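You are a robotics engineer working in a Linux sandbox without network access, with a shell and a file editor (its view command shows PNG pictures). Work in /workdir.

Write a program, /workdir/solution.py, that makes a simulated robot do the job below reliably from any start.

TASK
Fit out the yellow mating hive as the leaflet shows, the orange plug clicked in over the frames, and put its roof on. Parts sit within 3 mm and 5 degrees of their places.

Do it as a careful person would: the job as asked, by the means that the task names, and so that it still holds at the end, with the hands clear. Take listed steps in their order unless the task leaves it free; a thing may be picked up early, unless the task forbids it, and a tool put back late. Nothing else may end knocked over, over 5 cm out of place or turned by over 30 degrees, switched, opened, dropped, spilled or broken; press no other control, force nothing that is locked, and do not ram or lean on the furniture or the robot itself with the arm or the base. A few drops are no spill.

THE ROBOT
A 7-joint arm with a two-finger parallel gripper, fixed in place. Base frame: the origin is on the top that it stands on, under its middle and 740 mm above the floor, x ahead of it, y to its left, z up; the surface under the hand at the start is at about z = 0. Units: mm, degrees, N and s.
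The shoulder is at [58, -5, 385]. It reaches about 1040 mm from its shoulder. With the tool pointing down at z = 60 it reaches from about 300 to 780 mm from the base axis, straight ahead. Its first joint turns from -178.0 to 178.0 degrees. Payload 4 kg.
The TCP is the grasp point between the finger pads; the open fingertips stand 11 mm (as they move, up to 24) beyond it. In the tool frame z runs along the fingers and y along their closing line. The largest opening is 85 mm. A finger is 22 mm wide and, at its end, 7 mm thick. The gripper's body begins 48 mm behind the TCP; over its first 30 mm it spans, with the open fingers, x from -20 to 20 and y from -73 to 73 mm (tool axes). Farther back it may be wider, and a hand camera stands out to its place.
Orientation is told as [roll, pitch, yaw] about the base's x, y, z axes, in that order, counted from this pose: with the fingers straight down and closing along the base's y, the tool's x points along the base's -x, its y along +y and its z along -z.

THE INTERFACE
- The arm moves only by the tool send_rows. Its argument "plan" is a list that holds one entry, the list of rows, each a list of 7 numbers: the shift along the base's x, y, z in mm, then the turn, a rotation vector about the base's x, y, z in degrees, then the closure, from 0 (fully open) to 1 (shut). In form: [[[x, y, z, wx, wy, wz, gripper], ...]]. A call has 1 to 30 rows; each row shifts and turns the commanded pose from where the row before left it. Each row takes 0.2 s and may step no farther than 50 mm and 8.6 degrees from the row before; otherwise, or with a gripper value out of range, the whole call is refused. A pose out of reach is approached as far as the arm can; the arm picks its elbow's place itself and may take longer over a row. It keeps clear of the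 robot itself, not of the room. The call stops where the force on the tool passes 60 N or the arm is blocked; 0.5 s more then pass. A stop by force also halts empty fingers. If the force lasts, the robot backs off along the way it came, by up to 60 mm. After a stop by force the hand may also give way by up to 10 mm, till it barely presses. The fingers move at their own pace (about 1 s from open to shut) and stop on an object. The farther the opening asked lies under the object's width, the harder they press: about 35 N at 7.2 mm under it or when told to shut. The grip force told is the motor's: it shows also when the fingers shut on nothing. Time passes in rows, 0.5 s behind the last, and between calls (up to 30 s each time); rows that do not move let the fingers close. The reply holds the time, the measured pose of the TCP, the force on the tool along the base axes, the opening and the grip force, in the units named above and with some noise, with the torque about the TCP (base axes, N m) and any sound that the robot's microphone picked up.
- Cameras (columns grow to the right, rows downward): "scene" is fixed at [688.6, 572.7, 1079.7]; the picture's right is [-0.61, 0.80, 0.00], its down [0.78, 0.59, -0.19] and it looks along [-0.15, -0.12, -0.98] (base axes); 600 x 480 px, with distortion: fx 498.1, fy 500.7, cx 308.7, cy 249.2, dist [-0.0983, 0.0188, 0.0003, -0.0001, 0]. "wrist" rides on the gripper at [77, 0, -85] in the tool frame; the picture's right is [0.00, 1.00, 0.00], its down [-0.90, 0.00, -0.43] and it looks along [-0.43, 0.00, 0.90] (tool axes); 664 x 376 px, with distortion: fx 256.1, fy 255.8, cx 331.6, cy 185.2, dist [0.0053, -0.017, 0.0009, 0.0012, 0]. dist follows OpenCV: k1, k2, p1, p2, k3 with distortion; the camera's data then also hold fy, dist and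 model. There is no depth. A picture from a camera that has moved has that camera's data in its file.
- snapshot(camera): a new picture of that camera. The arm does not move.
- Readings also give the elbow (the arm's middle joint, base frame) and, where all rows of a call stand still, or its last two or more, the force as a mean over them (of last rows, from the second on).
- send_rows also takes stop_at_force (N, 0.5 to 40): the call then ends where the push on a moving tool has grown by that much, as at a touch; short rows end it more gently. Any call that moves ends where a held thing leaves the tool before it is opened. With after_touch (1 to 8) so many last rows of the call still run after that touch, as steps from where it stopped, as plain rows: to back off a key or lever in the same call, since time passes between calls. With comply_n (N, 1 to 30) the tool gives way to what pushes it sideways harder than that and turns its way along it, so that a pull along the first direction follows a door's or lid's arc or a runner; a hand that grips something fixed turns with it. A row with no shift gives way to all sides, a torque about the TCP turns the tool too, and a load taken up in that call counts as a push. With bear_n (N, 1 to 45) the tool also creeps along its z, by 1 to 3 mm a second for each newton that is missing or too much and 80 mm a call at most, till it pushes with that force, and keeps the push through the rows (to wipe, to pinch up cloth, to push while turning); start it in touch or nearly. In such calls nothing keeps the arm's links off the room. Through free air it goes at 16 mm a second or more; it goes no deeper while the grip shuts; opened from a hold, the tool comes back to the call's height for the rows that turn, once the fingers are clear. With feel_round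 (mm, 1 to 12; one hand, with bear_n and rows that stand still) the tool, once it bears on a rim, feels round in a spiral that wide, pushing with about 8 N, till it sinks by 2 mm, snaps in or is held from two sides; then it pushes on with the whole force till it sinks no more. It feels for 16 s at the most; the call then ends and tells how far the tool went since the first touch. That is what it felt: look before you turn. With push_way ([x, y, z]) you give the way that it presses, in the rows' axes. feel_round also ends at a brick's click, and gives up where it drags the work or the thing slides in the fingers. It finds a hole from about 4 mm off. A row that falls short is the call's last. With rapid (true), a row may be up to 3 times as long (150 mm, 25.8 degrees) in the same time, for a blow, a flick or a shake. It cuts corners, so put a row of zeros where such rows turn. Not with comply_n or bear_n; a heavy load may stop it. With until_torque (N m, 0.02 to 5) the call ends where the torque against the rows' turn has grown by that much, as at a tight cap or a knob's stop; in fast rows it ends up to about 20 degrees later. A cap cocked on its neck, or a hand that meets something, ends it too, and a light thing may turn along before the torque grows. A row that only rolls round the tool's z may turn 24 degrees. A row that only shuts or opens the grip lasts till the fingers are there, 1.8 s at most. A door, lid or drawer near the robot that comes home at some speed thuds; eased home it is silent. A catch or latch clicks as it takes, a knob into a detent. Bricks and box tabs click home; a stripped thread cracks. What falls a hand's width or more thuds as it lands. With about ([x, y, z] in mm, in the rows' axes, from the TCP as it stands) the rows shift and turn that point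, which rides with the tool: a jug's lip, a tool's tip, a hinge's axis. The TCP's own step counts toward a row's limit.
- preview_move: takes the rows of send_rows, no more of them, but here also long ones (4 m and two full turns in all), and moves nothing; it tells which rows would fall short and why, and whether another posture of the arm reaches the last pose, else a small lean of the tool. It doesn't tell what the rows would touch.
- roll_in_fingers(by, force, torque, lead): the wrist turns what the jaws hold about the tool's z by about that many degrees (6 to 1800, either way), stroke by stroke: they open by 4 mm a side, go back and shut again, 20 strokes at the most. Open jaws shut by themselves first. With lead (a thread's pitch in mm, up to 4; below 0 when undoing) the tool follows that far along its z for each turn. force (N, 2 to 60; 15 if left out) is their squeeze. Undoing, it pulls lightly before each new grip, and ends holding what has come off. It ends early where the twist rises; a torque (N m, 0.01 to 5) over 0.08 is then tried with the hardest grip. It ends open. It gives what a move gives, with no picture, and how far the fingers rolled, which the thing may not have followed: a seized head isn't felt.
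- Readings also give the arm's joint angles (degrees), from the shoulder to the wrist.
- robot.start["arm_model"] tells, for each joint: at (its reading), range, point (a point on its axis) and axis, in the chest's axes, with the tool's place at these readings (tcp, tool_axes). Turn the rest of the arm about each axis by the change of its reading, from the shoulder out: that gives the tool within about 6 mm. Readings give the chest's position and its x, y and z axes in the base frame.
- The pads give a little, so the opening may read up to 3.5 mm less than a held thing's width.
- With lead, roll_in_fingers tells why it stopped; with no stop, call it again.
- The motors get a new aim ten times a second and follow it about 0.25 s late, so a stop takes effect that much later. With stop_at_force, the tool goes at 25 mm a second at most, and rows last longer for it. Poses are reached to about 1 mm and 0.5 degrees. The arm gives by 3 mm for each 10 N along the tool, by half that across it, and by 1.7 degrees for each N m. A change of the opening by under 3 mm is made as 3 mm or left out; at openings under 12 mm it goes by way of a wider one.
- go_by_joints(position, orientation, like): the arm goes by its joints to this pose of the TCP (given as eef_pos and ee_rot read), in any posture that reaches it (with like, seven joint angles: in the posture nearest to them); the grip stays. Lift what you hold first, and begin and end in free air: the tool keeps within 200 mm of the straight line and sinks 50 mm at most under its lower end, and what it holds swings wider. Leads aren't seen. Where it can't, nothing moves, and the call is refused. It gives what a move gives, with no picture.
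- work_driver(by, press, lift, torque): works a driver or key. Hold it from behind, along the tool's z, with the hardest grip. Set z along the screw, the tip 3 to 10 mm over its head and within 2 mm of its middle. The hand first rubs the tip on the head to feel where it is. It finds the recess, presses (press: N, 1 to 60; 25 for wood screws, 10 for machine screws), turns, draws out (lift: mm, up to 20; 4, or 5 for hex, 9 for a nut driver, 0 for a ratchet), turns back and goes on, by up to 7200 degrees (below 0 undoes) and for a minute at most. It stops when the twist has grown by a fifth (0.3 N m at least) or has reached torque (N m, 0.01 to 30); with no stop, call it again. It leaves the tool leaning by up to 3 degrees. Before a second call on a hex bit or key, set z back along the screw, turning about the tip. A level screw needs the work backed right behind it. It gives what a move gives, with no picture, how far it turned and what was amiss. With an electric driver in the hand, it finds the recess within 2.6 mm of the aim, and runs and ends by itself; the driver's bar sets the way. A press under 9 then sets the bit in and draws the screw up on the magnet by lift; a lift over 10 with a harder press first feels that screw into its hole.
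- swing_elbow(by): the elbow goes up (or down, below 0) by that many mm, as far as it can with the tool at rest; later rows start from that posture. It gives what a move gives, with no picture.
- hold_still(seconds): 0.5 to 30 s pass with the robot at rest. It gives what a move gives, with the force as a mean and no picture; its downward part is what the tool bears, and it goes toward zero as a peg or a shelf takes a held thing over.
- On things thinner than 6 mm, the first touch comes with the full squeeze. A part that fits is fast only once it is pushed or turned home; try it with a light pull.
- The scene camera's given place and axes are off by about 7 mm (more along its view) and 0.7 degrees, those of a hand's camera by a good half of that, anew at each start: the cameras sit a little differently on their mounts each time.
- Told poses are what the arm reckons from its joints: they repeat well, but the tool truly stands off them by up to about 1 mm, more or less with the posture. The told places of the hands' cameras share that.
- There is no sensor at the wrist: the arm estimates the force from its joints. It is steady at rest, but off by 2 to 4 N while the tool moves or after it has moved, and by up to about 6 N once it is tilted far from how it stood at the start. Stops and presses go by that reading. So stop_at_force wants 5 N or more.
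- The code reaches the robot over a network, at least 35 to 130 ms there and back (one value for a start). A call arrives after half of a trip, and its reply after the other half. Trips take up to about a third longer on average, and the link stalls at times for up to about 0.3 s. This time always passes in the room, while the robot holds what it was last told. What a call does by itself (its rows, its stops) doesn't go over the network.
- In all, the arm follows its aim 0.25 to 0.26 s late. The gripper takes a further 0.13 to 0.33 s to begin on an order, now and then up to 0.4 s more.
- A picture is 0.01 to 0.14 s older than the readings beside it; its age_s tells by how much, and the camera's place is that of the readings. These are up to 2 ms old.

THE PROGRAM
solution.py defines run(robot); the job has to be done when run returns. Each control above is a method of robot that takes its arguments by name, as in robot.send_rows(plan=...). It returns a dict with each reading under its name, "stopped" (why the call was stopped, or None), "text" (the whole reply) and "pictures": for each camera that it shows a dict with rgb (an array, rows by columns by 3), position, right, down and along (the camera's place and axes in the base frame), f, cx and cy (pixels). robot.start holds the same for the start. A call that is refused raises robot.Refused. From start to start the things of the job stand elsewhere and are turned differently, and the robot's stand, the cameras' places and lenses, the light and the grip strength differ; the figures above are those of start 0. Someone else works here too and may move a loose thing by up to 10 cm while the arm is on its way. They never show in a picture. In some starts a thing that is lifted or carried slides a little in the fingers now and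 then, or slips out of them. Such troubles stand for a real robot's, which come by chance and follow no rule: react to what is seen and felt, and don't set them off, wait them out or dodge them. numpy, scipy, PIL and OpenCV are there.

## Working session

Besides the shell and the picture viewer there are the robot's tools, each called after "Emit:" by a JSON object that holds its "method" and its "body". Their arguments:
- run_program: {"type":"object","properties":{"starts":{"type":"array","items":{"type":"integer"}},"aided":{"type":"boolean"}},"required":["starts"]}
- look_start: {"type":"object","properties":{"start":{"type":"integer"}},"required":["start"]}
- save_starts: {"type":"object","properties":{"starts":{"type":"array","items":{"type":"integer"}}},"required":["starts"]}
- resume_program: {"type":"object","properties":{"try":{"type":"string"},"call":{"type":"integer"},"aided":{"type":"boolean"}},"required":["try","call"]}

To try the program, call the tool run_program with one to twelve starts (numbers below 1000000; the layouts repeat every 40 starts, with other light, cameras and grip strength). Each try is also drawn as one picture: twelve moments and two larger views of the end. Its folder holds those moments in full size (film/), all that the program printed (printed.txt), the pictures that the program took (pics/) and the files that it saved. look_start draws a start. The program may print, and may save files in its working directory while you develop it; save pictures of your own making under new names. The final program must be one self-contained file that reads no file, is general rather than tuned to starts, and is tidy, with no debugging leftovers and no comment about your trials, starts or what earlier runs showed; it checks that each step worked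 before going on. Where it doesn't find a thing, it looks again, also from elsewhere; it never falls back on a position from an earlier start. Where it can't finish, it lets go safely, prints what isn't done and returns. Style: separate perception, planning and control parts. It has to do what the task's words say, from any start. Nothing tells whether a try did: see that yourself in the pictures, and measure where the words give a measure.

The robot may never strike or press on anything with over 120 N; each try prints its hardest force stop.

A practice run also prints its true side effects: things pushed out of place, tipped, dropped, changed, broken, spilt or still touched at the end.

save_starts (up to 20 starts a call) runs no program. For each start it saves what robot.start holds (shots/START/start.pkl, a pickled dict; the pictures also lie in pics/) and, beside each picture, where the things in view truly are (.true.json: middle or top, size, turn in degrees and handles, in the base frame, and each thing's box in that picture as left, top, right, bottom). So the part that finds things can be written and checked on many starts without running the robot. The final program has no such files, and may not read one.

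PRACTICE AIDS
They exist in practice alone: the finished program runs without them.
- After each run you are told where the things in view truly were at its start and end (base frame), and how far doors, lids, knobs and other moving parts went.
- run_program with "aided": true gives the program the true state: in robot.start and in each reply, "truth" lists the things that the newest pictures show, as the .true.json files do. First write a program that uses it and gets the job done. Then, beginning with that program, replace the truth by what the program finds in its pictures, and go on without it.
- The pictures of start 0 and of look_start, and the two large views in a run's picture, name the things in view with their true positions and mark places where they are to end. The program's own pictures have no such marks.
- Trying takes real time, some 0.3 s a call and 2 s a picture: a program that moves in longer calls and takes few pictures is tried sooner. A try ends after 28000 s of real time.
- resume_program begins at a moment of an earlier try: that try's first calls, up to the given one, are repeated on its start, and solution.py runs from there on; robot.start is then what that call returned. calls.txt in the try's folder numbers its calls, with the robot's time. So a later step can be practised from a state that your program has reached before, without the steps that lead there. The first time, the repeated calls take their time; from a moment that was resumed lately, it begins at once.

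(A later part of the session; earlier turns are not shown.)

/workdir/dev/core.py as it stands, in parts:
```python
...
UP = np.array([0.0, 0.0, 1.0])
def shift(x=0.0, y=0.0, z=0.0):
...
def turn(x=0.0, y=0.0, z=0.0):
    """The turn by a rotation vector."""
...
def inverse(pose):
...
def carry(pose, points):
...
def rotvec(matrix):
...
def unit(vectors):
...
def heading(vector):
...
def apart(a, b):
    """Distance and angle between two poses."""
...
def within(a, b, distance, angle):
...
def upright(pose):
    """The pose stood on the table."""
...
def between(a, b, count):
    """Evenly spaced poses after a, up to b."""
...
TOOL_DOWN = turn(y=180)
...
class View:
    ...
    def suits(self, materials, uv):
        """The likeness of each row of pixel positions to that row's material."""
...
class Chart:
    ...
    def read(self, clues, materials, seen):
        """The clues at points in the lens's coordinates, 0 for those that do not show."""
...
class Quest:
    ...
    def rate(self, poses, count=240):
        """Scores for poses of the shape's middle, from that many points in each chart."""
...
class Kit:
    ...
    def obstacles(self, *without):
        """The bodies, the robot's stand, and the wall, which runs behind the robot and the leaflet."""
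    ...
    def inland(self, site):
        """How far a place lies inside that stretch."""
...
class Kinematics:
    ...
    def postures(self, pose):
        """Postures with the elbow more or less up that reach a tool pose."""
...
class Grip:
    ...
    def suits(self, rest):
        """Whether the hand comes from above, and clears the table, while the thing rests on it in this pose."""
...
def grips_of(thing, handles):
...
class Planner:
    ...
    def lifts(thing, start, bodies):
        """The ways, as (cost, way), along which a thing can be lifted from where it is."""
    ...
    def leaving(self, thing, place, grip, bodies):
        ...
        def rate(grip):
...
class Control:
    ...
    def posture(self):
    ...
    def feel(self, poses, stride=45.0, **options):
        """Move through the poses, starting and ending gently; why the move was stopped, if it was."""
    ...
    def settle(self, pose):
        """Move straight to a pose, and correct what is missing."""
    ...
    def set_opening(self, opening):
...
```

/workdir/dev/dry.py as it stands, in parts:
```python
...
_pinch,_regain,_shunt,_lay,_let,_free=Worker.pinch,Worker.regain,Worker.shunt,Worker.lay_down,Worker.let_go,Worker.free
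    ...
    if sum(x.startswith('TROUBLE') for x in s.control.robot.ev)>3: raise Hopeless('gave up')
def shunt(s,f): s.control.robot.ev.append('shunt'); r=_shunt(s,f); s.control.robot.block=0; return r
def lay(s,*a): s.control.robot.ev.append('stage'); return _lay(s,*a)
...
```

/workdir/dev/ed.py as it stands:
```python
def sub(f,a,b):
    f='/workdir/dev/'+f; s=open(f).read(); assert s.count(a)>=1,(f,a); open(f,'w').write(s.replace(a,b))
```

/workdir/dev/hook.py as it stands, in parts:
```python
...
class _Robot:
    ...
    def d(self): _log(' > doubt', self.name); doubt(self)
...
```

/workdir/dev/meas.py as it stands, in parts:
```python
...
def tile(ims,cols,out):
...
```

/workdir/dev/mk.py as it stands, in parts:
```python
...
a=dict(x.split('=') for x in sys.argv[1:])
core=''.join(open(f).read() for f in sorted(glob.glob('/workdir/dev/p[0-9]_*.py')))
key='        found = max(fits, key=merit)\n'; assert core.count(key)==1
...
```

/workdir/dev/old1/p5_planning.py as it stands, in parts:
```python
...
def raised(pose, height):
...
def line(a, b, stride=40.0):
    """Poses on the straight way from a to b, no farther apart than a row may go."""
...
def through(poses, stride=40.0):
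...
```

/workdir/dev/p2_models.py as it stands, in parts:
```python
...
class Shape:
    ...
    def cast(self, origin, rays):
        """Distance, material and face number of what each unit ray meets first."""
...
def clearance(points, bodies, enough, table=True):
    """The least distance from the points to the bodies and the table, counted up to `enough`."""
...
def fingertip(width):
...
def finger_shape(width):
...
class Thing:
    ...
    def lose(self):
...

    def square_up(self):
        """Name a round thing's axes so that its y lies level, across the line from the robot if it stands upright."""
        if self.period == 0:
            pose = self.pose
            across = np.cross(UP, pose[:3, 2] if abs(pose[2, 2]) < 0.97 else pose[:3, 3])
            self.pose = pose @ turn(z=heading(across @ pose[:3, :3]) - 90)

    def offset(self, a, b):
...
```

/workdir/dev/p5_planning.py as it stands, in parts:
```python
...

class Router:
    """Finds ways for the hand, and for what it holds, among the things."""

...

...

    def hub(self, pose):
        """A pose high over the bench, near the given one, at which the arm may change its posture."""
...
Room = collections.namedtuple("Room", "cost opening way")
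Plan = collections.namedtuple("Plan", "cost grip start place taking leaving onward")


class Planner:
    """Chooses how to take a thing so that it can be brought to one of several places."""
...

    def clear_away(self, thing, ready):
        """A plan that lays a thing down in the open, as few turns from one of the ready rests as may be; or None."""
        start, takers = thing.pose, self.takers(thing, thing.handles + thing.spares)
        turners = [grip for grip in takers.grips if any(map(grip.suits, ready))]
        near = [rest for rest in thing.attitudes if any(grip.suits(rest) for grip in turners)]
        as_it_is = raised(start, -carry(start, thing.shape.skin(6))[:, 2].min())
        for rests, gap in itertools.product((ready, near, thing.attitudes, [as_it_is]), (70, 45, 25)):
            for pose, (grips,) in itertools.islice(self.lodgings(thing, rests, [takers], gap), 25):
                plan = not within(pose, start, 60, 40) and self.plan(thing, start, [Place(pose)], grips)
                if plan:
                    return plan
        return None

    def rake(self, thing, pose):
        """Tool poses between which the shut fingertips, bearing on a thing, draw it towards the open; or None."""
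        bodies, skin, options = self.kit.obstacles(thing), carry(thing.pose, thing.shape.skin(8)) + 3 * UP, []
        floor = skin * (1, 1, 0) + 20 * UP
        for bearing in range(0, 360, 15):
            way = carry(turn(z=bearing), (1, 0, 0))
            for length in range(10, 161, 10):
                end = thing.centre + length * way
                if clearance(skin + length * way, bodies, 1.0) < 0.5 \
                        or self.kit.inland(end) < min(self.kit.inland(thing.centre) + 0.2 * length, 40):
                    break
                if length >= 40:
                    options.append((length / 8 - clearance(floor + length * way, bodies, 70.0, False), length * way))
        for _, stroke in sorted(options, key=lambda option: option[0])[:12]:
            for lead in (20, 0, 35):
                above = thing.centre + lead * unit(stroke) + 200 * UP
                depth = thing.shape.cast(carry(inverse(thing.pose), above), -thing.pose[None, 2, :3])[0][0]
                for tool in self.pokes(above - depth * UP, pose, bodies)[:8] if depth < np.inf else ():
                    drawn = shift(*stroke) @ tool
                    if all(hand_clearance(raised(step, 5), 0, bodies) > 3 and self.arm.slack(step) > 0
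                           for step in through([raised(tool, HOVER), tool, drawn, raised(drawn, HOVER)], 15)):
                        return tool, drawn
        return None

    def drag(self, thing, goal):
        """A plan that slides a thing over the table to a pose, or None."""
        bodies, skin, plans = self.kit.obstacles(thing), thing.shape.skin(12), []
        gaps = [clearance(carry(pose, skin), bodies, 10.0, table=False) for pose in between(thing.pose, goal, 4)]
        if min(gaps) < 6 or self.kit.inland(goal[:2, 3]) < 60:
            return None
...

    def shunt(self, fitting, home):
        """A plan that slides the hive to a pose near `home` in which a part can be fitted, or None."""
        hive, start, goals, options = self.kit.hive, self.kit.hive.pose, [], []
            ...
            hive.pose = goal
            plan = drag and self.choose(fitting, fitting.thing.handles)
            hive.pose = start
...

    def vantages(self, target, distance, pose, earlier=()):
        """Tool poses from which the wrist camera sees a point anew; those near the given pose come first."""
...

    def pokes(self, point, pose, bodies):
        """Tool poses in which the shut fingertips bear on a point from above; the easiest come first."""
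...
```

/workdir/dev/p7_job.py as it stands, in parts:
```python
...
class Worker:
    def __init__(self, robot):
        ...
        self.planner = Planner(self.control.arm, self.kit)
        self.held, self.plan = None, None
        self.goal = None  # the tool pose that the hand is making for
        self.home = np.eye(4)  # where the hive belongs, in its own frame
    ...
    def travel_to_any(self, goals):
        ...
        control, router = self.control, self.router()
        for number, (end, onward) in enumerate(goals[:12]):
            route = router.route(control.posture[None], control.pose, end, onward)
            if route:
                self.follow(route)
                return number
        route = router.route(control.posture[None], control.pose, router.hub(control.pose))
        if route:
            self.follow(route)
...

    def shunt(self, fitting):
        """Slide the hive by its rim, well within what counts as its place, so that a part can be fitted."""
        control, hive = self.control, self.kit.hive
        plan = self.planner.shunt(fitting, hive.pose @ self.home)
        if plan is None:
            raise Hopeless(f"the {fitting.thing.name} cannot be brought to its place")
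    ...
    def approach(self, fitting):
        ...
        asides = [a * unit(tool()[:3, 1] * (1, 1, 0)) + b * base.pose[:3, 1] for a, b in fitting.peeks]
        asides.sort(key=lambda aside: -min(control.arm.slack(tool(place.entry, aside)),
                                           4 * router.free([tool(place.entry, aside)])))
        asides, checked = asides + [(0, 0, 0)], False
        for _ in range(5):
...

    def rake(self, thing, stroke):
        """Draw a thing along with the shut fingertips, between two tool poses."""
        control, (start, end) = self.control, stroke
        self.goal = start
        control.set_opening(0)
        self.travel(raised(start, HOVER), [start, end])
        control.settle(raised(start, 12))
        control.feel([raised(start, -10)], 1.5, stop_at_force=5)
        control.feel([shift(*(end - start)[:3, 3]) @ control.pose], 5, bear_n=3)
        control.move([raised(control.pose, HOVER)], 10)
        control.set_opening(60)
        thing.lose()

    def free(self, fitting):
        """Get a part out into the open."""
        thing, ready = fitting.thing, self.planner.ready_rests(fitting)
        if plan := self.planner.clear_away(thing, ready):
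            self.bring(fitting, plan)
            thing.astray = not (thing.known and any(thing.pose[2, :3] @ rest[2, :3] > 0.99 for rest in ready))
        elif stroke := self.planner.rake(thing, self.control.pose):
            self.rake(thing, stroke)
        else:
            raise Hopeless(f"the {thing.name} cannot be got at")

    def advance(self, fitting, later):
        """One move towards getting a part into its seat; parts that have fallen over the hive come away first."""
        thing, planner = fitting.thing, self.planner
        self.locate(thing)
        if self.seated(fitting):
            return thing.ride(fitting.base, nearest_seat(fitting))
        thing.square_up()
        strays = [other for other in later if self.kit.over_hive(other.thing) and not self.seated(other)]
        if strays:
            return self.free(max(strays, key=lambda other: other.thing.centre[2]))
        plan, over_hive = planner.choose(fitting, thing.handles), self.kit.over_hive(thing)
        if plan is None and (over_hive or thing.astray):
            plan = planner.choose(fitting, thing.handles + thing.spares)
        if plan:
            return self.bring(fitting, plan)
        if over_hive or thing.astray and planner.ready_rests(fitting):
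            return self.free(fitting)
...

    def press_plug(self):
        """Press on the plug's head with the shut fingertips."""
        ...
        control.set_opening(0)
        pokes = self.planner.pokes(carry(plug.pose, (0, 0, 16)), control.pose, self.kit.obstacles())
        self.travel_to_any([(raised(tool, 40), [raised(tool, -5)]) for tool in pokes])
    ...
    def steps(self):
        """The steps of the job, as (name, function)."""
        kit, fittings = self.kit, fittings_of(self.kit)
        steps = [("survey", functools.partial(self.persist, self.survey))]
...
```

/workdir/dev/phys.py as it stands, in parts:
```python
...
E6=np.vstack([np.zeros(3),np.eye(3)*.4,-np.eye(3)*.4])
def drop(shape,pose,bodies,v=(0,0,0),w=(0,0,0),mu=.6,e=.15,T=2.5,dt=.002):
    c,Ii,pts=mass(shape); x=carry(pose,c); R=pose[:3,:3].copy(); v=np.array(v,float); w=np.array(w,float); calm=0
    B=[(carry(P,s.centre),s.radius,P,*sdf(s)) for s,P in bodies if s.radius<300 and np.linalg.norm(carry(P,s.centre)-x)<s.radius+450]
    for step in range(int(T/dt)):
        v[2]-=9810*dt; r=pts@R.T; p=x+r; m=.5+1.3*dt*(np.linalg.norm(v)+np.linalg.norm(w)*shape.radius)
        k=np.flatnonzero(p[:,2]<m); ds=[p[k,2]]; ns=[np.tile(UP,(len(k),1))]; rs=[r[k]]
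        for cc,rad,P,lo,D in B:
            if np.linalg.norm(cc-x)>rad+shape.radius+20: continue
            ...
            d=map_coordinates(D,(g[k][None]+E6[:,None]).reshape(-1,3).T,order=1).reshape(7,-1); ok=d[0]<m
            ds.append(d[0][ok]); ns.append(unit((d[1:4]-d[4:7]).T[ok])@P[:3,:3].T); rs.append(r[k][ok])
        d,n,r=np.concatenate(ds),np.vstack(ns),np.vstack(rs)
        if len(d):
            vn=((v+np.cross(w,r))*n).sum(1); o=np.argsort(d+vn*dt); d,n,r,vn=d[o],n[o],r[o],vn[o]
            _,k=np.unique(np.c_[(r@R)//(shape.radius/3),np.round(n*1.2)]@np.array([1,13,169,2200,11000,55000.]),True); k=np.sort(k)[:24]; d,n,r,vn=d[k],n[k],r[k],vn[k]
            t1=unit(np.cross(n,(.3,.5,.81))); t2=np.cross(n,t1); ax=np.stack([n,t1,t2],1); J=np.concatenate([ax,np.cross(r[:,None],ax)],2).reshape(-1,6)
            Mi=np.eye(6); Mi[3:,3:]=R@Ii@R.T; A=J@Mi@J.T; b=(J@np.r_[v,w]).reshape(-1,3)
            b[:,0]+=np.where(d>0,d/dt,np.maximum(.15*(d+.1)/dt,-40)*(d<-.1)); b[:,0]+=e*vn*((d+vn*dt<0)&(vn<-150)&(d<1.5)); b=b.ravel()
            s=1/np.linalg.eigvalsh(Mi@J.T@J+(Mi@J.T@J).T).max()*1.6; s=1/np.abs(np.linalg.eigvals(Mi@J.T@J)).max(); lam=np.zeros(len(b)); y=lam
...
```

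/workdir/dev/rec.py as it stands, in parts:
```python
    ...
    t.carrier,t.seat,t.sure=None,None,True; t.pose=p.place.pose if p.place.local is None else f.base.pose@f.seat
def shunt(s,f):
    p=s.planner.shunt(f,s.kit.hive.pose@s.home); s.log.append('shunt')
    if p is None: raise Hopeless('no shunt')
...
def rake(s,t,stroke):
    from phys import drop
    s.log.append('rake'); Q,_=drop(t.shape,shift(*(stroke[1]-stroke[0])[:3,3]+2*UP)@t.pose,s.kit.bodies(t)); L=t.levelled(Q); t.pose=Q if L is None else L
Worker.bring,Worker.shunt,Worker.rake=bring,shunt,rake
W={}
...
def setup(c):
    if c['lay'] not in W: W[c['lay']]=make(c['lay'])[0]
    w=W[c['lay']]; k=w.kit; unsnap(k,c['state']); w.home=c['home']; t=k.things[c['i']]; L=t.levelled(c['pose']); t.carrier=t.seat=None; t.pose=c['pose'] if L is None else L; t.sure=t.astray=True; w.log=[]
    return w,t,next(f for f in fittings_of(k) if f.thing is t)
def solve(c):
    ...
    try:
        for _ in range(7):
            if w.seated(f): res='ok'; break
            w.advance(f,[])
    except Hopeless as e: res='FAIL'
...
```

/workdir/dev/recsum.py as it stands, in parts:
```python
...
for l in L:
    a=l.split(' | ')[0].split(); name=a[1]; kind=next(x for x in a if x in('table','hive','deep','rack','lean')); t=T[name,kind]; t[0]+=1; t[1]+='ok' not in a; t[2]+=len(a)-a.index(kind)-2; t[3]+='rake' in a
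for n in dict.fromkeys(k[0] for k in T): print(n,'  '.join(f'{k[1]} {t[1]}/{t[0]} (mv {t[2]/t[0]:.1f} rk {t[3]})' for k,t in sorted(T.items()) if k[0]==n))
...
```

```bash
cd /workdir/dev; export OMP_NUM_THREADS=1; cat > /tmp/e.py <<'E'
import sys,re; sys.path.insert(0,'/workdir/dev')
from ed import sub
sub('p2_models.py','''    def square_up(self):
        """Name a round thing's axes so that its y lies level, across the line from the robot if it stands upright."""
        if self.period == 0:
            pose = self.pose
            across = np.cross(UP, pose[:3, 2] if abs(pose[2, 2]) < 0.97 else pose[:3, 3])
            self.pose = pose @ turn(z=heading(across @ pose[:3, :3]) - 90)
''','''    def squared(self, pose):
        """A round thing's pose, named so that its y lies level, across the line from the robot if it stands upright."""
        across = np.cross(UP, pose[:3, 2] if abs(pose[2, 2]) < 0.97 else pose[:3, 3])
        return pose if self.period else pose @ turn(z=heading(across @ pose[:3, :3]) - 90)
''')
sub('p7_job.py',"        thing.square_up()\n","        thing.pose = thing.squared(thing.pose)\n")
s=open('/workdir/dev/p5_planning.py').read()
a=s.index('    def clear_away('); b=s.index('    def drag(')
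s=s[:a]+'''    def clear_away(self, thing, ready):
        """A plan that lays a thing down in the open, as few turns from one of the ready rests as may be; or None."""
        start, bodies = thing.pose, self.kit.obstacles(thing)
        takers = self.takers(thing, thing.handles + thing.spares)
        tiers = [(ready, [takers])]
        for _ in range(2):
            turners = Choice([grip for grip in takers.grips if any(map(grip.suits, tiers[-1][0]))], start, lambda _: 0)
            tiers.append(([rest for rest in thing.attitudes if turners.spread(rest)], [takers, turners]))
        as_it_is = raised(start, -carry(start, thing.shape.skin(6))[:, 2].min())
        tiers += [(thing.attitudes, [takers]), ([as_it_is], [takers])]
        for (rests, choices), gap in itertools.product(tiers, (70, 45, 25)):
            for pose, (grips, *onward) in itertools.islice(self.lodgings(thing, rests, choices, gap), 40):
                if not within(pose, start, 60, 40) and all(self.handy(thing, pose, hand, bodies) for hand in onward):
                    if plan := self.plan(thing, start, [Place(pose)], grips):
                        return plan
        return None

    def handy(self, thing, pose, grips, bodies):
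        """Whether a thing can be picked up from a pose on the table with one of the grips."""
        pose = thing.squared(pose)
        return any(self.ease(pose @ grip.before, HOVER) < np.inf
                   and self.taking(thing, pose, grip, bodies, [(0.0, UP)]).cost < np.inf for grip in grips)

    def slides(self, thing, bodies):
        """Straight moves that would bring a thing more into the open and within easy reach, the best first."""
        skin, options = carry(thing.pose, thing.shape.skin(8)), []
        outline = skin * (1, 1, 0) + (skin[:, 2].min() + 20) * UP

        def plight(move):
            end = thing.centre + move
            return 0.3 * max(np.hypot(*end[:2]) - 450, 0) + 2 * max(70 - self.kit.inland(end), 0) \\
                + 0.08 * np.linalg.norm(move) - clearance(outline + move, bodies, 70.0, table=False)

        for bearing in range(0, 360, 10):
            moves = [carry(turn(z=bearing), (length, 0, 0)) for length in range(10, 301, 10)]
            moves = list(itertools.takewhile(lambda move: clearance(skin + move + 3 * UP, bodies, 0.0) > -1.5, moves))
            options += sorted(((plight(move), move) for move in moves[2:]), key=lambda option: option[0])[:1]
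        now = plight(0 * UP)
        return [move for cost, move in sorted(options, key=lambda option: option[0]) if cost < now - 4]

    @staticmethod
    def contacts(thing, way):
        """Places for the fingertips, as (point, bearing): behind a thing to push it, or bearing on it to draw it."""
        skin, centre, side = carry(thing.pose, thing.shape.skin(4)), thing.centre, np.cross(UP, way)
        for aside, rise in itertools.product((0, -15, 15), (1.5, 10, 25, 50)):
            level = skin[:, 2].min() + rise
            ahead = skin[(np.abs((skin - centre) @ side - aside) < 9) & (skin[:, 2] > level + 2)]
            if len(ahead) and level < centre[2] + 10:
                back = ((ahead - centre) @ way).min() - 20
                yield np.r_[(centre + back * way + aside * side)[:2], level], False
        for lead in (20, 0, 35):
            above = centre + lead * way + 200 * UP
            depth = thing.shape.cast(carry(inverse(thing.pose), above), -thing.pose[None, 2, :3])[0][0]
            if depth < np.inf:
                yield above - depth * UP, True

    def rake(self, thing, pose):
        """A stroke of the shut fingertips that moves a thing towards the open, or None."""
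        bodies, everything = self.kit.obstacles(thing), self.kit.obstacles()
        longest = 70 if thing.levelled(thing.pose) is None else 130
        for move in self.slides(thing, bodies)[:16]:
            for (point, bearing), limit in itertools.product(self.contacts(thing, unit(move)), (longest, 35)):
                stroke = unit(move) * (min(np.linalg.norm(move), limit) + 10 * (not bearing))
                for start in self.pokes(point, pose, everything, 5 * bearing)[:12]:
                    end = shift(*stroke) @ start
                    if all(hand_clearance(raised(step, 5 * bearing), 0, bodies) > 1 and self.arm.slack(step) > 0
                           for step in through([raised(start, HOVER), start, end, raised(end, HOVER)], 15)):
                        return Stroke(start, end, bearing)
        return None

'''+s[b:]
a=s.index('    def pokes(')
s=s[:a]+'''    def pokes(self, point, pose, bodies, spare):
        """Tool poses, the easiest first, that have the shut fingertips at a point and are free `spare` mm higher."""
        options = []
        for yaw, tilt in itertools.product(range(0, 360, 20), range(-40, 41, 10)):
            edge = shift(-11 * np.sign(tilt), 0, -fingertip(0))
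            tool = shift(*point) @ turn(z=yaw) @ TOOL_DOWN @ turn(y=-tilt) @ edge
            cost = self.ease(tool, 40) + abs(tilt) / 20 + apart(tool, pose)[1] / 200
            if cost < np.inf and hand_clearance(raised(tool, spare), 0, bodies) > 1 + 0.4 * spare:
                options.append((cost, tool))
        return [tool for _, tool in sorted(options, key=lambda option: option[0])]
'''
s=s.replace('''Plan = collections.namedtuple("Plan", "cost grip start place taking leaving onward")
''','''Plan = collections.namedtuple("Plan", "cost grip start place taking leaving onward")
# The shut fingertips go from one tool pose to another, bearing on a thing or pushing it.
Stroke = collections.namedtuple("Stroke", "start end bearing")
''')
open('/workdir/dev/p5_planning.py','w').write(s)
sub('p7_job.py',"control.pose, self.kit.obstacles())","control.pose, self.kit.obstacles(), 5)")
E
python /tmp/e.py
# pusher in the drop model
python - <<'E'
s=open('/workdir/dev/phys.py').read()
s=s.replace("def drop(shape,pose,bodies,v=(0,0,0),w=(0,0,0),mu=.6,e=.15,T=2.5,dt=.002):","def drop(shape,pose,bodies,v=(0,0,0),w=(0,0,0),mu=.6,e=.15,T=2.5,dt=.002,push=None):")
s=s.replace("""    for step in range(int(T/dt)):
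""","""    if push is not None:
        way=(push[1]-push[0])[:3,3]; Tp=np.linalg.norm(way)/60; T+=Tp; F=finger_shape(0); B.append(None)
    for step in range(int(T/dt)):
        vs=[]
        if push is not None:
            if step*dt<Tp: Pf=shift(*way*step*dt/Tp)@push[0]; B[-1]=(carry(Pf,F.centre),F.radius,Pf,*sdf(F)); calm=0
            else: B.pop(); push=None
""")
s=s.replace("rs=[r[k]]\n","rs=[r[k]]; vs=[np.zeros((len(k),3))]\n")
s=s.replace("rs.append(r[k][ok])\n","rs.append(r[k][ok]); vs.append(np.tile(way/Tp if push is not None and P is Pf else 0*UP,(ok.sum(),1)))\n")
s=s.replace("d,n,r=np.concatenate(ds),np.vstack(ns),np.vstack(rs)","d,n,r,u=np.concatenate(ds),np.vstack(ns),np.vstack(rs),np.vstack(vs)")
s=s.replace("vn=((v+np.cross(w,r))*n).sum(1); o=np.argsort(d+vn*dt); d,n,r,vn=d[o],n[o],r[o],vn[o]","vn=((v+np.cross(w,r)-u)*n).sum(1); o=np.argsort(d+vn*dt); d,n,r,vn,u=d[o],n[o],r[o],vn[o],u[o]")
s=s.replace("d,n,r,vn=d[k],n[k],r[k],vn[k]","d,n,r,vn,u=d[k],n[k],r[k],vn[k],u[k]")
s=s.replace("b=(J@np.r_[v,w]).reshape(-1,3)\n","b=(J@np.r_[v,w]).reshape(-1,3)-(ax@u[:,:,None])[...,0]\n")
open('/workdir/dev/phys.py','w').write(s)
s=open('/workdir/dev/rec.py').read()
a=s.index("    s.log.append('rake')"); b=s.index('Worker.bring,')
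s=s[:a]+"""    c=t.centre; Q,_=drop(t.shape,shift(*(stroke[1]-stroke[0])[:3,3]+2*UP)@t.pose,s.kit.bodies(t)) if stroke.bearing else drop(t.shape,t.pose,s.kit.bodies(t),push=stroke[:2])
    L=t.levelled(Q); t.pose=Q if L is None else L; s.log.append(('rake' if stroke.bearing else 'push')+f'({np.linalg.norm(t.centre-c):.0f}/{apart(*stroke[:2])[0]:.0f})')
"""+s[b:]
open('/workdir/dev/rec.py','w').write(s)
s=open('/workdir/dev/recsum.py').read().replace("t[3]+='rake' in a","t[3]+=any(x[:4] in('rake','push') for x in a)"); open('/workdir/dev/recsum.py','w').write(s)
E
python mk.py; (python rec.py 10.20 0.10 0.14 0.2 1.1 2.5 2.7 3.3 3.4 > /tmp/x0 2>&1 & python rec.py 4.3 4.8 5.0 5.13 5.2 7.0 8.4 15.2 16.9 >/tmp/x1 2>&1; wait); cat /tmp/x0 /tmp/x1
```

```text
10.20 plug table ok lay4(27.5,6) lay0(27.5,11) seat(27.5,5) | h[-182, -39, 17] up[0.0, 0.0, -1.0] r464 9s
0.10 frame 1 rack ok push(59/80) lay2(10,15) seat(14,6) | h[120, 133, 37] up[-0.9, 0.3, 0.3] r616 15s
0.14 frame 3 rack ok push(57/80) lay2(10,13) seat(14,5) | h[96, 127, 27] up[0.9, -0.0, -0.5] r650 76s
0.2 gate lean FAIL  | h[100, 106, 29] up[-0.9, -0.5, 0.1] r621 11s
1.1 gate lean ok push(73/80) push(37/50) lay0(50,14) seat(50,8) | h[-69, -137, 8] up[-0.0, 1.0, 0.1] r764 10s
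2.5 feeder hive ok rake(83/70) lay3(50,6) lay0(50,7) seat(12,2) | h[-38, 7, 128] up[-1.0, 0.1, -0.2] r736 15s
2.7 excluder lean ok push(70/80) lay1(4,5) lay3(4,16) seat(8,8) | h[163, -3, 34] up[0.7, -0.0, -0.7] r638 69s
3.3 gate deep FAIL  | h[61, -4, 40] up[-0.0, -0.9, -0.5] r644 12s
3.4 feeder table ok push(133/140) push(80/90) lay0(3,9) seat(12,2) | h[66, 137, 25] up[1.0, -0.0, -0.0] r626 16s
4.3 gate table ok push(27/45) push(28/45) lay0(50,13) seat(50,8) | h[-15, -152, 4] up[0.0, 1.0, 0.2] r779 9s
4.8 excluder lean FAIL  | h[157, -57, 35] up[0.7, -0.0, 0.7] r627 7s
5.0 gate table FAIL push(30/45) push(28/40) | h[-181, -86, 9] up[0.0, -1.0, -0.0] r732 10s
5.13 frame 3 rack FAIL  | h[-122, -267, 53] up[-0.3, 0.0, 1.0] r535 119s
5.2 feeder lean ok rake(74/70) lay0(12,9) seat(12,2) | h[29, -136, 46] up[-0.8, 0.0, -0.6] r534 39s
7.0 gate lean ok push(54/80) lay2(50,5) lay1(26,12) seat(26,6) | h[-64, -115, 23] up[-0.7, 0.7, -0.2] r617 11s
8.4 excluder deep FAIL  | h[-27, 8, 15] up[-1.0, 0.0, 0.0] r730 3s
15.2 gate table ok push(92/140) lay0(50,13) seat(50,8) | h[-64, -148, 4] up[0.0, 1.0, 0.2] r797 6s
16.9 frame 1 lean ok push(75/80) lay2(10,17) seat(14,6) | h[133, -137, 22] up[0.9, -0.0, -0.4] r631 13s
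```

```bash
cd /workdir/dev; export OMP_NUM_THREADS=1; cat > /tmp/e.py <<'E'
import sys,re; sys.path.insert(0,'/workdir/dev')
from ed import sub
s=open('/workdir/dev/p5_planning.py').read()
a=s.index('class Router:'); b=s.index('    def hub(')
s=s[:a]+'''# The middle of a load passes `bow` off the straight line, and has done its turning after this share of the way.
Course = collections.namedtuple("Course", "bow turned")
MILESTONES = np.linspace(0, 1, 17)


def parabola(start, end, bow):
    return start + np.outer(MILESTONES, end - start) + np.outer(4 * MILESTONES * (1 - MILESTONES), bow)


class Router:
    """Finds ways for the hand, and for what it holds, among the things."""

    def __init__(self, kinematics, bodies, opening, load=None):
        self.arm, self.bodies = kinematics, bodies
        parts = [finger_shape(round(opening)).skin(12), palm_shape(round(opening)).skin(25)]
        self.points = np.vstack(parts + ([] if load is None else [carry(load[1], load[0].skin(15))]))
        self.middle = None if load is None else carry(load[1], load[0].centre)

    def free(self, poses, enough=25.0):
        return min(clearance(carry(pose, self.points), self.bodies, enough) for pose in poses)

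    def arm_room(self, path):
        """The clearance of the arm's links in these postures, beyond what they need."""
        return clearance(self.arm.links(path), [body for body in self.bodies if body[0] is not STAND], 70.0) - 62

    def aloft(self, pose, level):
        """The pose raised till hand and load are above a level, and drawn back within easy reach."""
        lift = max(level - carry(pose, self.points)[:, 2].min(), 0)
        wrist = self.arm.wrist(raised(pose, lift))
        radius = np.hypot(*wrist[:2])
        limit = np.sqrt(max(min(self.arm.reach, np.linalg.norm(self.arm.wrist(pose)) + 25) ** 2 - wrist[2] ** 2, 9e4))
        return shift(*(wrist[:2] * (min(radius, limit) / radius - 1)), lift) @ pose

    @staticmethod
    def turning(a, b, extra_turn):
        """The turn from one pose to another, as an angle about the vertical and a lean that comes before it."""
        z, w = Rotation.from_matrix(b[:3, :3] @ a[:3, :3].T).as_quat()[2:]
        spin = (np.degrees(2 * np.arctan2(z, w)) + 180) % 360 - 180
        spin -= 360 * np.sign(spin) * extra_turn
        return spin, rotvec(turn(z=-spin) @ b @ inverse(a))

    def sweep(self, a, b, spin, lean):
        """Poses from a to b with the wrist circling the shoulder."""
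        start, end = (np.array([np.hypot(*self.arm.wrist(pose)[:2]), heading(self.arm.wrist(pose)), pose[2, 3]])
                      for pose in (a, b))
        way = end - start
        angle = np.hypot(spin, np.linalg.norm(lean))
        count = int(max((np.hypot(way[0], way[2]) + 10 * abs(way[1]) + 3 * np.linalg.norm(lean)) / 42, angle / 7.5)) + 1
        poses = [a]
        for part in np.arange(1, count + 1) / count:
            radius, bearing, height = start + way * part
            pose = turn(z=spin * part) @ turn(*lean * part) @ a
            pose[:3, 3] = self.arm.shoulder + carry(turn(z=bearing), (radius, 0, 0)) + self.arm.hand * pose[:3, 2]
            pose[2, 3] = height
            poses.append(pose)
        return through(poses, 47.0)

    def glide(self, a, b, spin, lean, course):
        """Poses from a to b with the load on a course."""
        points = parabola(carry(a, self.middle), carry(b, self.middle), course.bow)
        poses = [turn(z=spin * part) @ turn(*lean * part) @ a for part in np.minimum(MILESTONES / course.turned, 1)]
        return through([shift(*point - carry(pose, self.middle)) @ pose for point, pose in zip(points, poses)], 47.0)

    def ways(self, start, end, course):
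        """Free ways between two poses, the shortest first; each is a list of legs."""
        ends = [self.free([start]), self.free([end])]
        for level, extra_turn in itertools.product((0, 137, 175, 230, 310), (0, 1)):
            a, b = self.aloft(start, level), self.aloft(end, level)
            turning = self.turning(a, b, extra_turn)
            across = self.sweep(a, b, *turning) if course is None else self.glide(a, b, *turning, course)
            legs = [line(start, a), across, line(b, end)]
            if self.free(across) > (20 if apart(a, b)[0] > 100 else min(20, min(ends) - 2)) \\
                    and all(self.free(leg) > min(15, room - 2) for leg, room in zip(legs[::2], ends)):
                yield legs

    def route(self, postures, start, end, onward=(), course=None):
        """The best (strain, legs, first posture) by which one of the postures gets to `end` and on from there."""
        options = []
        for legs in itertools.islice(self.ways(start, end, course), 6 if course is None else 3):
            poses = sum(legs, []) + through([end, *onward])
            paths, sound = self.arm.follow(postures, poses)
            for path in sorted(paths[sound], key=self.arm.strain)[:3]:
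                if self.arm_room(path) > min(self.arm_room(path[:1]) - 3, 0):
                    options.append((self.arm.strain(path) + len(poses) / 40, legs, path[0]))
                    break
            if options and options[-1][0] < 2.5:
                break
        return min(options, key=lambda option: option[0], default=None)

'''+s[b:]
s=s.replace('''    def vantages(''','''    def peril(self, thing, site, bodies):
        """A cost for carrying a thing over a place: other things, the bench's edge and the limit of reach are near."""
        room = clearance(np.array([[*site, 5], [*site, 50], [*site, 100]]), bodies, thing.shape.radius, table=False)
        return 1.3 - max(room, 0) / thing.shape.radius + np.clip(4 - self.kit.inland(site) / 25, 0, 8) \\
            + max(np.hypot(*site) - 620, 0) / 80

    def courses(self, thing, goal):
        """Safe courses for a held thing. It passes over the hive only to go in, and is turned to fit before that."""
        start, end, bodies = thing.centre, carry(goal, thing.shape.centre), self.kit.obstacles(thing)
        way, options = (end - start) * (1, 1, 0), []
        if np.linalg.norm(way) < 60:
            return []
        for along, aside in itertools.product((0, -0.2, 0.2), (0, -50, 50, -100, 100, -160, 160, -230, 230)):
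            bow = along * way + aside * np.cross(UP, unit(way))
            points = parabola(start, end, bow)
            overhang = (np.abs(carry(inverse(self.kit.hive.pose), points)[:, :2]) - (105, 58)).max(1)
            perils = [self.peril(thing, point[:2], bodies) for point in points] + 4 * (overhang < 10 < overhang[-1])
            cost = np.linalg.norm(np.gradient(points[:, :2], axis=0), axis=1) @ perils
            turned = MILESTONES[np.argmax(overhang < 30)] if overhang[-1] < 0 < overhang[0] else 1
            options += [(cost, Course(bow, max(turned, 0.1)))] + [(1.5 * cost, Course(bow, 1))] * int(turned < 1)
        return [course for _, course in sorted(options, key=lambda option: option[0])]

    def vantages(''').replace("+ 4 * (overhang < 10 < overhang[-1])","+ 4 * (overhang < 10) * (overhang[-1] > 10)").replace("""            perils = [self.peril(thing, point[:2], bodies) for point in points] + 4 * (overhang < 10) * (overhang[-1] > 10)
""","""            perils = [self.peril(thing, point[:2], bodies) + 4 * (over < 10 < overhang[-1])
                      for point, over in zip(points, overhang)]
""")
# shunt with any test
s=s.replace('''    def shunt(self, fitting, home):
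        """A plan that slides the hive to a pose near `home` in which a part can be fitted, or None."""''','''    def shunt(self, fitting, home, sequel):
        """A plan that slides the hive to a pose near `home` in which `sequel` finds a move for a part, or None."""''')
s=s.replace("plan = drag and self.choose(fitting, fitting.thing.handles)","plan = drag and sequel()")
s=s.replace('''Stroke = collections.namedtuple("Stroke", "start end bearing")''','''Stroke = collections.namedtuple("Stroke", "start end bearing cost", defaults=[20.0])''')
s=s.replace("""        gaps = [clearance(carry(pose, skin), bodies, 10.0, table=False) for pose in between(thing.pose, goal, 4)]
        if min(gaps) < 6 or self.kit.inland(goal[:2, 3]) < 60:""","""        now, *gaps = (clearance(carry(pose, skin), bodies, 10.0, table=False)
                      for pose in [thing.pose] + between(thing.pose, goal, 4))
        if min(gaps) < min(now, 6) or gaps[-1] < 6 or self.kit.inland(goal[:2, 3]) < 60:""")
open('/workdir/dev/p5_planning.py','w').write(s)

sub('p7_job.py','''        for number, (end, onward) in enumerate(goals[:12]):
            route = router.route(control.posture[None], control.pose, end, onward)
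            if route:
                self.follow(route)
                return number
''','''        for number, (end, onward) in enumerate(goals[:12]):
            courses = self.planner.courses(self.held, end @ self.held.local) if self.held else []
            for course in courses[:24] + [None]:
                if route := router.route(control.posture[None], control.pose, end, onward, course):
                    self.follow(route)
                    return number
''')
sub('p7_job.py','''        asides.sort(key=lambda aside: -min(control.arm.slack(tool(place.entry, aside)),
                                           4 * router.free([tool(place.entry, aside)])))
''','''        asides.sort(key=lambda aside: self.planner.peril(self.held, (base.centre + aside)[:2], router.bodies) - min(
            control.arm.slack(tool(place.entry, aside)), 4 * router.free([tool(place.entry, aside)]), 60) / 60)
''')
sub('p7_job.py','''    def shunt(self, fitting):
        """Slide the hive by its rim, well within what counts as its place, so that a part can be fitted."""
        control, hive = self.control, self.kit.hive
        plan = self.planner.shunt(fitting, hive.pose @ self.home)
''','''    def shunt(self, fitting, sequel):
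        """Slide the hive by its rim, well within what counts as its place, so that there is a move for a part."""
        control, hive = self.control, self.kit.hive
        plan = self.planner.shunt(fitting, hive.pose @ self.home, sequel)
''')
s=open('/workdir/dev/p7_job.py').read()
a=s.index('    def rake('); b=s.index('    def press_plug(')
s=s[:a]+'''    def rake(self, thing, stroke):
        """Draw or push a thing along with the shut fingertips."""
        control, start, move = self.control, stroke.start, shift(*(stroke.end - stroke.start)[:3, 3])
        self.goal = start
        control.set_opening(0)
        self.travel(raised(start, HOVER), [start, stroke.end])
        control.settle(raised(start, 40))
        if stroke.bearing:
            control.settle(raised(start, 12))
            control.feel([raised(start, -10)], 1.5, stop_at_force=5)
            control.feel([move @ control.pose], 5, bear_n=3)
        else:
            control.feel([start], 3, stop_at_force=6)
            control.feel([move @ raised(control.pose, 0.5)], 5, stop_at_force=9)
            control.feel([raised(control.pose, -5, unit(move[:3, 3]))])
        control.move([raised(control.pose, HOVER)], 10)
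        control.set_opening(60)
        thing.hints.append(move @ thing.pose)
        thing.lose()

    def free(self, fitting):
        """Get a part out into the open; a frame from the rack, or the hive, may have to make room for that."""
        kit, planner, thing, ready = self.kit, self.planner, fitting.thing, self.planner.ready_rests(fitting)
        neighbours = [other for other in self.fittings if other.thing.carrier is kit.rack and other is not fitting
                      and np.linalg.norm(other.thing.centre - thing.centre) < 150 and not kit.over_hive(thing)]
        if plan := planner.clear_away(thing, ready):
            self.bring(fitting, plan)
            thing.astray = not (thing.known and any(thing.pose[2, :3] @ rest[2, :3] > 0.99 for rest in ready))
        elif stroke := planner.rake(thing, self.control.pose):
            self.rake(thing, stroke)
        else:
            for other in sorted(neighbours, key=lambda other: np.linalg.norm(other.thing.centre - thing.centre)):
                if plan := planner.choose(other, other.thing.handles):
                    self.bring(other, plan)
                    return thing.lose()
            self.shunt(fitting, lambda: planner.clear_away(thing, ready) or planner.rake(thing, self.control.pose))
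            thing.lose()

    def advance(self, fitting):
        """One move towards getting a part into its seat; parts that have fallen over the hive come away first."""
        thing, planner = fitting.thing, self.planner
        self.locate(thing)
        if self.seated(fitting):
            return thing.ride(fitting.base, nearest_seat(fitting))
        thing.pose = thing.squared(thing.pose)
        strays = [other for other in self.fittings[self.fittings.index(fitting) + 1:]
                  if self.kit.over_hive(other.thing) and not self.seated(other)]
        if strays:
            return self.free(max(strays, key=lambda other: other.thing.centre[2]))
        plan, over_hive = planner.choose(fitting, thing.handles), self.kit.over_hive(thing)
        if plan is None and (over_hive or thing.astray):
            plan = planner.choose(fitting, thing.handles + thing.spares)
        if plan:
            return self.bring(fitting, plan)
        if over_hive or thing.astray and planner.ready_rests(fitting):
            return self.free(fitting)
        return self.shunt(fitting, lambda: planner.choose(fitting, thing.handles))

    def complete(self, fittings):
        """Whether these parts all sit in their seats; if not, a move is made towards that."""
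        missing = [fitting for fitting in fittings if not self.seated(fitting)]
        if missing:
            self.advance(missing[0])
        return not missing

'''+s[b:]
s=s.replace("kit, fittings = self.kit, fittings_of(self.kit)","kit, fittings = self.kit, self.fittings")
s=s.replace("        self.held, self.plan = None, None\n","        self.fittings = fittings_of(self.kit)\n        self.held, self.plan = None, None\n")
s=s.replace('''        strays = [other for other in self.fittings[self.fittings.index(fitting) + 1:]
                  if self.kit.over_hive(other.thing) and not self.seated(other)]
''','''        strays = [other for other in itertools.takewhile(lambda other: other is not fitting, self.fittings[::-1])
                  if self.kit.over_hive(other.thing) and not self.seated(other)]
''')
open('/workdir/dev/p7_job.py','w').write(s)

sub('rec.py',"""def shunt(s,f):
    p=s.planner.shunt(f,s.kit.hive.pose@s.home); s.log.append('shunt')""","""def lose(t):
    from phys import drop
    Q,_=drop(t.shape,raised(t.pose,1),CUR[0].bodies(t)); L=t.levelled(Q); t.pose=Q if L is None else L
CUR=[None]; Thing.lose=lose
def shunt(s,f,q):
    p=s.planner.shunt(f,s.kit.hive.pose@s.home,q); s.log.append('shunt')""")
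sub('rec.py',"next(f for f in fittings_of(k) if f.thing is t)","next(f for f in w.fittings if f.thing is t)")
sub('rec.py',"w.log=[]\n","w.log=[]; CUR[0]=k\n")
sub('rec.py',"w.advance(f,[])","w.advance(f)")
sub('rec.py',"for _ in range(7)","for _ in range(9)")
sub('dry.py',"def shunt(s,f): s.control.robot.ev.append('shunt'); r=_shunt(s,f)","def shunt(s,*f): s.control.robot.ev.append('shunt'); r=_shunt(s,*f)")
E
python /tmp/e.py; python mk.py; (python rec.py 0.2 5.13 3.3 > /tmp/x0 2>&1 & python rec.py 4.8 5.0 8.4 >/tmp/x1 2>&1; wait); cat /tmp/x0 /tmp/x1
```

```text
Still running in the background as job /tmp/bash_jobs.1000/1f89af3597f1 (pid 9480).
```

```bash
cat /tmp/x0 /tmp/x1
```

```text
0.2 gate lean ok seat(14,4) lay1(80,6) lay1(80,4) lay2(26,8) lay0(50,19) seat(50,8) | h[100, 106, 29] up[-0.9, -0.5, 0.1] r621 17s
4.8 excluder lean ok seat(14,2) lay3(10,18) seat(8,8) | h[157, -57, 35] up[0.7, -0.0, 0.7] r627 16s
5.0 gate table FAIL push(30/45) push(28/40) seat(14,2) seat(14,3) shunt | h[-181, -86, 9] up[0.0, -1.0, -0.0] r732 16s
8.4 excluder deep FAIL shunt | h[-27, 8, 15] up[-1.0, 0.0, 0.0] r730 3s
```

```bash
cd /workdir/dev; pkill -f rec.py; export OMP_NUM_THREADS=1; cat > u2.py <<'E'
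from rec import *
np.set_printoptions(precision=2,suppress=True,linewidth=200)
w,t,f=setup(case(sys.argv[1])); P=w.planner; B=w.kit.obstacles(t)
for _ in range(int(sys.argv[2])): w.advance(f)
print(w.log,'in rack',inverse(w.kit.rack.pose)@t.pose,'in hive',inverse(w.kit.hive.pose)@t.pose,sep='\n'); print('lifts',P.lifts(t,t.pose,B))
t0=time.time(); tk=P.takers(t,t.handles+t.spares); G=[g for g in tk.grips if tk.rate(g)<np.inf]; print(len(G),'of',len(tk.grips),time.time()-t0)
for g in G[:6]:
    T=t.pose@g.before; R=Router(P.arm,B,g.width); print(g.width,g.pinch,T[:3,2],P.arm.slack(T),len(P.arm.postures(T)),len(P.stroke(T,raised(T,HOVER),R)),[g.suits(r) for r in t.attitudes])
t0=time.time(); M=P.slides(t,B); print('slides',np.array(M)[:6] if M else None,time.time()-t0)
for m in M[:3]:
    for p,b in P.contacts(t,unit(m)): print(m,p,b,len(P.pokes(p,w.control.pose,w.kit.obstacles(),5*b)))
E
timeout 500 python u2.py 5.13 0 & timeout 500 python u2.py 5.0 2 > /tmp/x1; wait; cat /tmp/x1
```

```text
[]
in rack
[[ 0.95  0.    0.31 45.02]
 [ 0.    1.   -0.   -1.02]
 [-0.31  0.    0.95 94.41]
 [ 0.    0.    0.    1.  ]]
in hive
[[   0.13    0.99    0.04 -119.77]
 [  -0.94    0.14   -0.3  -279.68]
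 [  -0.31    0.      0.95   94.41]
 [   0.      0.      0.      1.  ]]
lifts [(0.0, array([0., 0., 1.])), (1.5, array([1., 0., 1.])), (1.5, array([0.71, 0.71, 1.  ])), (1.5, array([0., 1., 1.])), (1.5, array([-0., -1.,  1.])), (1.5, array([ 0.71, -0.71,  1.  ]))]
20 of 2532 2.5920090675354004
10 [  0.    51.35 -55.76] [ 0.06  0.74 -0.67] 27.2533763823227 15 1 [np.False_, np.False_, True, np.False_, True]
10 [  0.    51.35 -55.76] [ 0.06  0.74 -0.67] 27.2533763823227 15 1 [np.False_, np.False_, True, np.False_, True]
10 [  0.  51. -60.] [-0.03  0.88 -0.48] 56.968595286749064 14 13 [np.False_, np.False_, True, np.False_, True]
10 [  0.    51.19 -57.88] [ 0.06  0.74 -0.67] 29.802412411115426 15 3 [np.False_, np.False_, True, np.False_, True]
10 [  0.    51.19 -57.88] [ 0.06  0.74 -0.67] 29.802412411115426 15 3 [np.False_, np.False_, True, np.False_, True]
10 [  0.    51.08 -59.64] [-0.03  0.88 -0.48] 54.10173432018786 14 13 [np.False_, np.False_, True, np.False_, True]
slides [[40.  0.  0.]] 0.022809267044067383
[40.  0.  0.] [184.64 492.71  12.43] False 0
[40.  0.  0.] [184.64 492.71  20.93] False 0
[40.  0.  0.] [184.64 492.71  35.93] False 0
[40.  0.  0.] [184.64 492.71  60.93] False 0
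[40.  0.  0.] [187.91 477.71  12.43] False 0
[40.  0.  0.] [187.91 477.71  20.93] False 0
[40.  0.  0.] [187.91 477.71  35.93] False 0
[40.  0.  0.] [187.91 477.71  60.93] False 0
[40.  0.  0.] [181.36 507.71  12.43] False 0
[40.  0.  0.] [181.36 507.71  20.93] False 0
[40.  0.  0.] [181.36 507.71  35.93] False 0
[40.  0.  0.] [181.36 507.71  60.93] False 0
[40.  0.  0.] [226.46 492.71  60.01] True 0
['push(30/45)', 'push(28/40)']
in rack
[[   0.94    0.      0.34 -139.14]
 [  -0.34    0.      0.94  -34.11]
 [  -0.     -1.     -0.     -0.  ]
 [   0.      0.      0.      1.  ]]
in hive
[[  -0.21    0.      0.98 -178.17]
 [  -0.98   -0.     -0.21 -101.91]
 [  -0.     -1.     -0.     -0.  ]
 [   0.      0.      0.      1.  ]]
lifts [(0.0, array([0., 0., 1.])), (1.5, array([0., 1., 1.]))]
0 of 1690 0.27692747116088867
slides None 0.06611180305480957
```

```bash
cd /workdir/dev; export OMP_NUM_THREADS=1; cat > u3.py <<'E'
from rec import *
np.set_printoptions(precision=2,suppress=True,linewidth=200)
w,t,f=setup(case('5.0')); P=w.planner
for _ in range(4): w.advance(f)
B=w.kit.obstacles(t); print(w.log, t.centre, np.hypot(*t.centre[:2]), 'radial in gate', unit(t.centre*(1,1,0))@t.pose[:3,:3])
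seen=set()
for g in grips_of(t,t.handles+t.spares):
    T=t.pose@g.before; k=(g.width,*T[:3,2].round(1),T[0,0]>0)
    if g.suits(t.attitudes[1]) and k not in seen: seen.add(k); print(g.width,T[:3,2],round(P.arm.slack(T)),round(P.arm.slack(raised(T,70))),round(hand_clearance(T,g.width+5,B),1),end=' | ')
print()
w,t,f=setup(case('5.13')); P=w.planner; B=w.kit.obstacles(t)
tk=P.takers(t,t.handles+t.spares); ready=P.ready_rests(f); print([r[2,:3] for r in ready])
for pose,(gs,) in itertools.islice(P.lodgings(t,t.attitudes,[tk],45),6):
    t0=time.time(); p=P.plan(t,t.pose,[Place(pose)],gs); print(pose[:3,3],pose[2,:3],len(gs),p and p.cost,time.time()-t0)
t0=time.time(); print(P.choose(f,t.handles),time.time()-t0); t0=time.time(); print(P.choose(f,t.handles+t.spares) is None,time.time()-t0)
E
timeout 500 python u3.py
```

```text
['push(30/45)', 'push(28/40)', 'seat(14,2)', 'seat(14,3)'] [381.35 521.06   9.5 ] 645.7013805982367 radial in gate [-0.47 -0.   -0.88]
50 [-0.02 -0.17 -0.98] 74 76 -5.6 | 50 [-0.02 -0.17 -0.98] 74 76 -5.6 | 50 [-0. -0. -1.] 127 129 -5.3 | 50 [-0. -0. -1.] 127 129 -5.3 | 50 [ 0.02  0.17 -0.98] 179 181 -5.6 | 50 [ 0.02  0.17 -0.98] 179 181 -5.6 | 26 [-0. -0. -1.] 143 144 -2.3 | 26 [-0. -0. -1.] 143 144 -2.3 | 26 [ 0.02  0.17 -0.98] 195 196 -2.5 | 26 [ 0.02  0.17 -0.98] 195 196 -2.5 | 26 [ 0.05  0.34 -0.94] 227 223 -2.4 | 26 [ 0.05  0.34 -0.94] 227 223 -2.4 | 26 [ 0.07  0.5  -0.87] 187 179 -1.4 | 26 [ 0.07  0.5  -0.87] 187 179 -1.4 | 26 [ 0.09  0.64 -0.77] 153 140 -1.9 | 26 [ 0.09  0.64 -0.77] 153 140 -1.9 | 26 [ 0.11  0.76 -0.64] 137 116 -1.6 | 26 [ 0.12  0.86 -0.5 ] 138 107 -3.6 | 80 [-0.  0. -1.] 113 116 -9.3 | 80 [-0.  0. -1.] 113 116 -9.1 | 26 [-0.12 -0.86 -0.5 ] -155 -141 5.7 | 26 [-0.11 -0.81 -0.57] -134 -123 5.2 | 26 [-0.11 -0.76 -0.64] -113 -103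 1.1 | 26 [-0.1  -0.7  -0.71] -88 -79 -2.3 | 26 [-0.1  -0.7  -0.71] -88 -79 -2.3 | 26 [-0.09 -0.64 -0.77] -65 -58 -2.3 | 26 [-0.09 -0.64 -0.77] -65 -58 -2.3 | 26 [-0.07 -0.5  -0.87] -15 -11 -2.4 | 26 [-0.07 -0.5  -0.87] -15 -11 -2.4 | 26 [-0.06 -0.42 -0.91] 8 11 -2.4 | 26 [-0.06 -0.42 -0.91] 8 11 -2.4 | 26 [-0.05 -0.34 -0.94] 36 39 -2.3 | 26 [-0.05 -0.34 -0.94] 36 39 -2.3 | 26 [-0.04 -0.26 -0.97] 62 64 -2.5 | 26 [-0.04 -0.26 -0.97] 62 64 -2.5 | 26 [-0.02 -0.17 -0.98] 89 90 -2.5 | 26 [-0.02 -0.17 -0.98] 89 90 -2.5 | 26 [-0.01 -0.09 -1.  ] 115 116 -2.5 | 26 [-0.01 -0.09 -1.  ] 115 116 -2.5 | 50 [-0.01 -0.09 -1.  ] 82 84 -1.2 | 50 [-0.01 -0.09 -1.  ] 82 84 -1.2 | 
[array([0.  , 0.99, 0.17]), array([ 0.  , -0.99,  0.17]), array([0., 0., 1.])]
[251.97 372.54  67.73] [0.   0.99 0.17] 3 None 0.058112144470214844
[264.72 380.07  67.73] [0.   0.99 0.17] 3 None 0.05537128448486328
[189.76 353.9   67.73] [0.   0.99 0.17] 3 None 0.058320045471191406
[ 51.97 452.54  67.73] [0.   0.99 0.17] 3 None 0.05461835861206055
[303.17 393.9   67.73] [0.   0.99 0.17] 3 None 0.056119441986083984
[200.96 372.54  67.73] [0.   0.99 0.17] 3 None 0.055606842041015625
None 0.5684070587158203
True 80.18096971511841
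```

```bash
cd /workdir/dev; export OMP_NUM_THREADS=1; cat > u3.py <<'E'
from rec import *
np.set_printoptions(precision=2,suppress=True,linewidth=200)
w,t,f=setup(case('5.13')); P=w.planner; B=w.kit.obstacles(t)
tk=P.takers(t,t.handles+t.spares); ready=P.ready_rests(f)
for pose,(gs,) in itertools.islice(P.lodgings(t,t.attitudes,[tk],45),2):
    for g in gs:
        R=Router(P.arm,B,g.width); a,b=t.pose@g.before,pose@g.tool; rm=P.taking(t,t.pose,g,B,P.lifts(t,t.pose,B))
        print(a[:3,2],b[:3,2],rm,P.leaving(t,Place(pose),g,B),len(P.stroke(a,raised(a,70,rm.way),R)),len(P.stroke(b,raised(b,30),R)),P.ease(b,30))
E
timeout 500 python u3.py
```

```text
[ 0.06  0.74 -0.67] [ 0.2  -0.54 -0.82] Room(cost=np.float64(2.7338510891688217), opening=18, way=array([-0., -1.,  1.])) Room(cost=0.5, opening=22, way=array([0., 0., 1.])) 0 10 0.17394826301811797
[ 0.06  0.74 -0.67] [ 0.2  -0.54 -0.82] Room(cost=np.float64(2.7338510891688217), opening=18, way=array([-0., -1.,  1.])) Room(cost=0.5, opening=22, way=array([0., 0., 1.])) 0 10 0.17394826301811797
[-0.03  0.88 -0.48] [ 0.12 -0.33 -0.94] Room(cost=np.float64(2.419145662601607), opening=18, way=array([-0., -1.,  1.])) Room(cost=0.5, opening=22, way=array([0., 0., 1.])) 0 11 0.08015781890834366
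[ 0.06  0.74 -0.67] [ 0.57 -0.1  -0.82] Room(cost=np.float64(2.7338510891688217), opening=18, way=array([-0., -1.,  1.])) Room(cost=0.5, opening=22, way=array([0., 0., 1.])) 0 12 0.18548732894384318
[ 0.06  0.74 -0.67] [ 0.57 -0.1  -0.82] Room(cost=np.float64(2.7338510891688217), opening=18, way=array([-0., -1.,  1.])) Room(cost=0.5, opening=22, way=array([0., 0., 1.])) 0 12 0.18548732894384318
[-0.03  0.88 -0.48] [ 0.34 -0.06 -0.94] Room(cost=np.float64(2.419145662601607), opening=18, way=array([-0., -1.,  1.])) Room(cost=0.5, opening=22, way=array([0., 0., 1.])) 0 14 0.085651253250172
```

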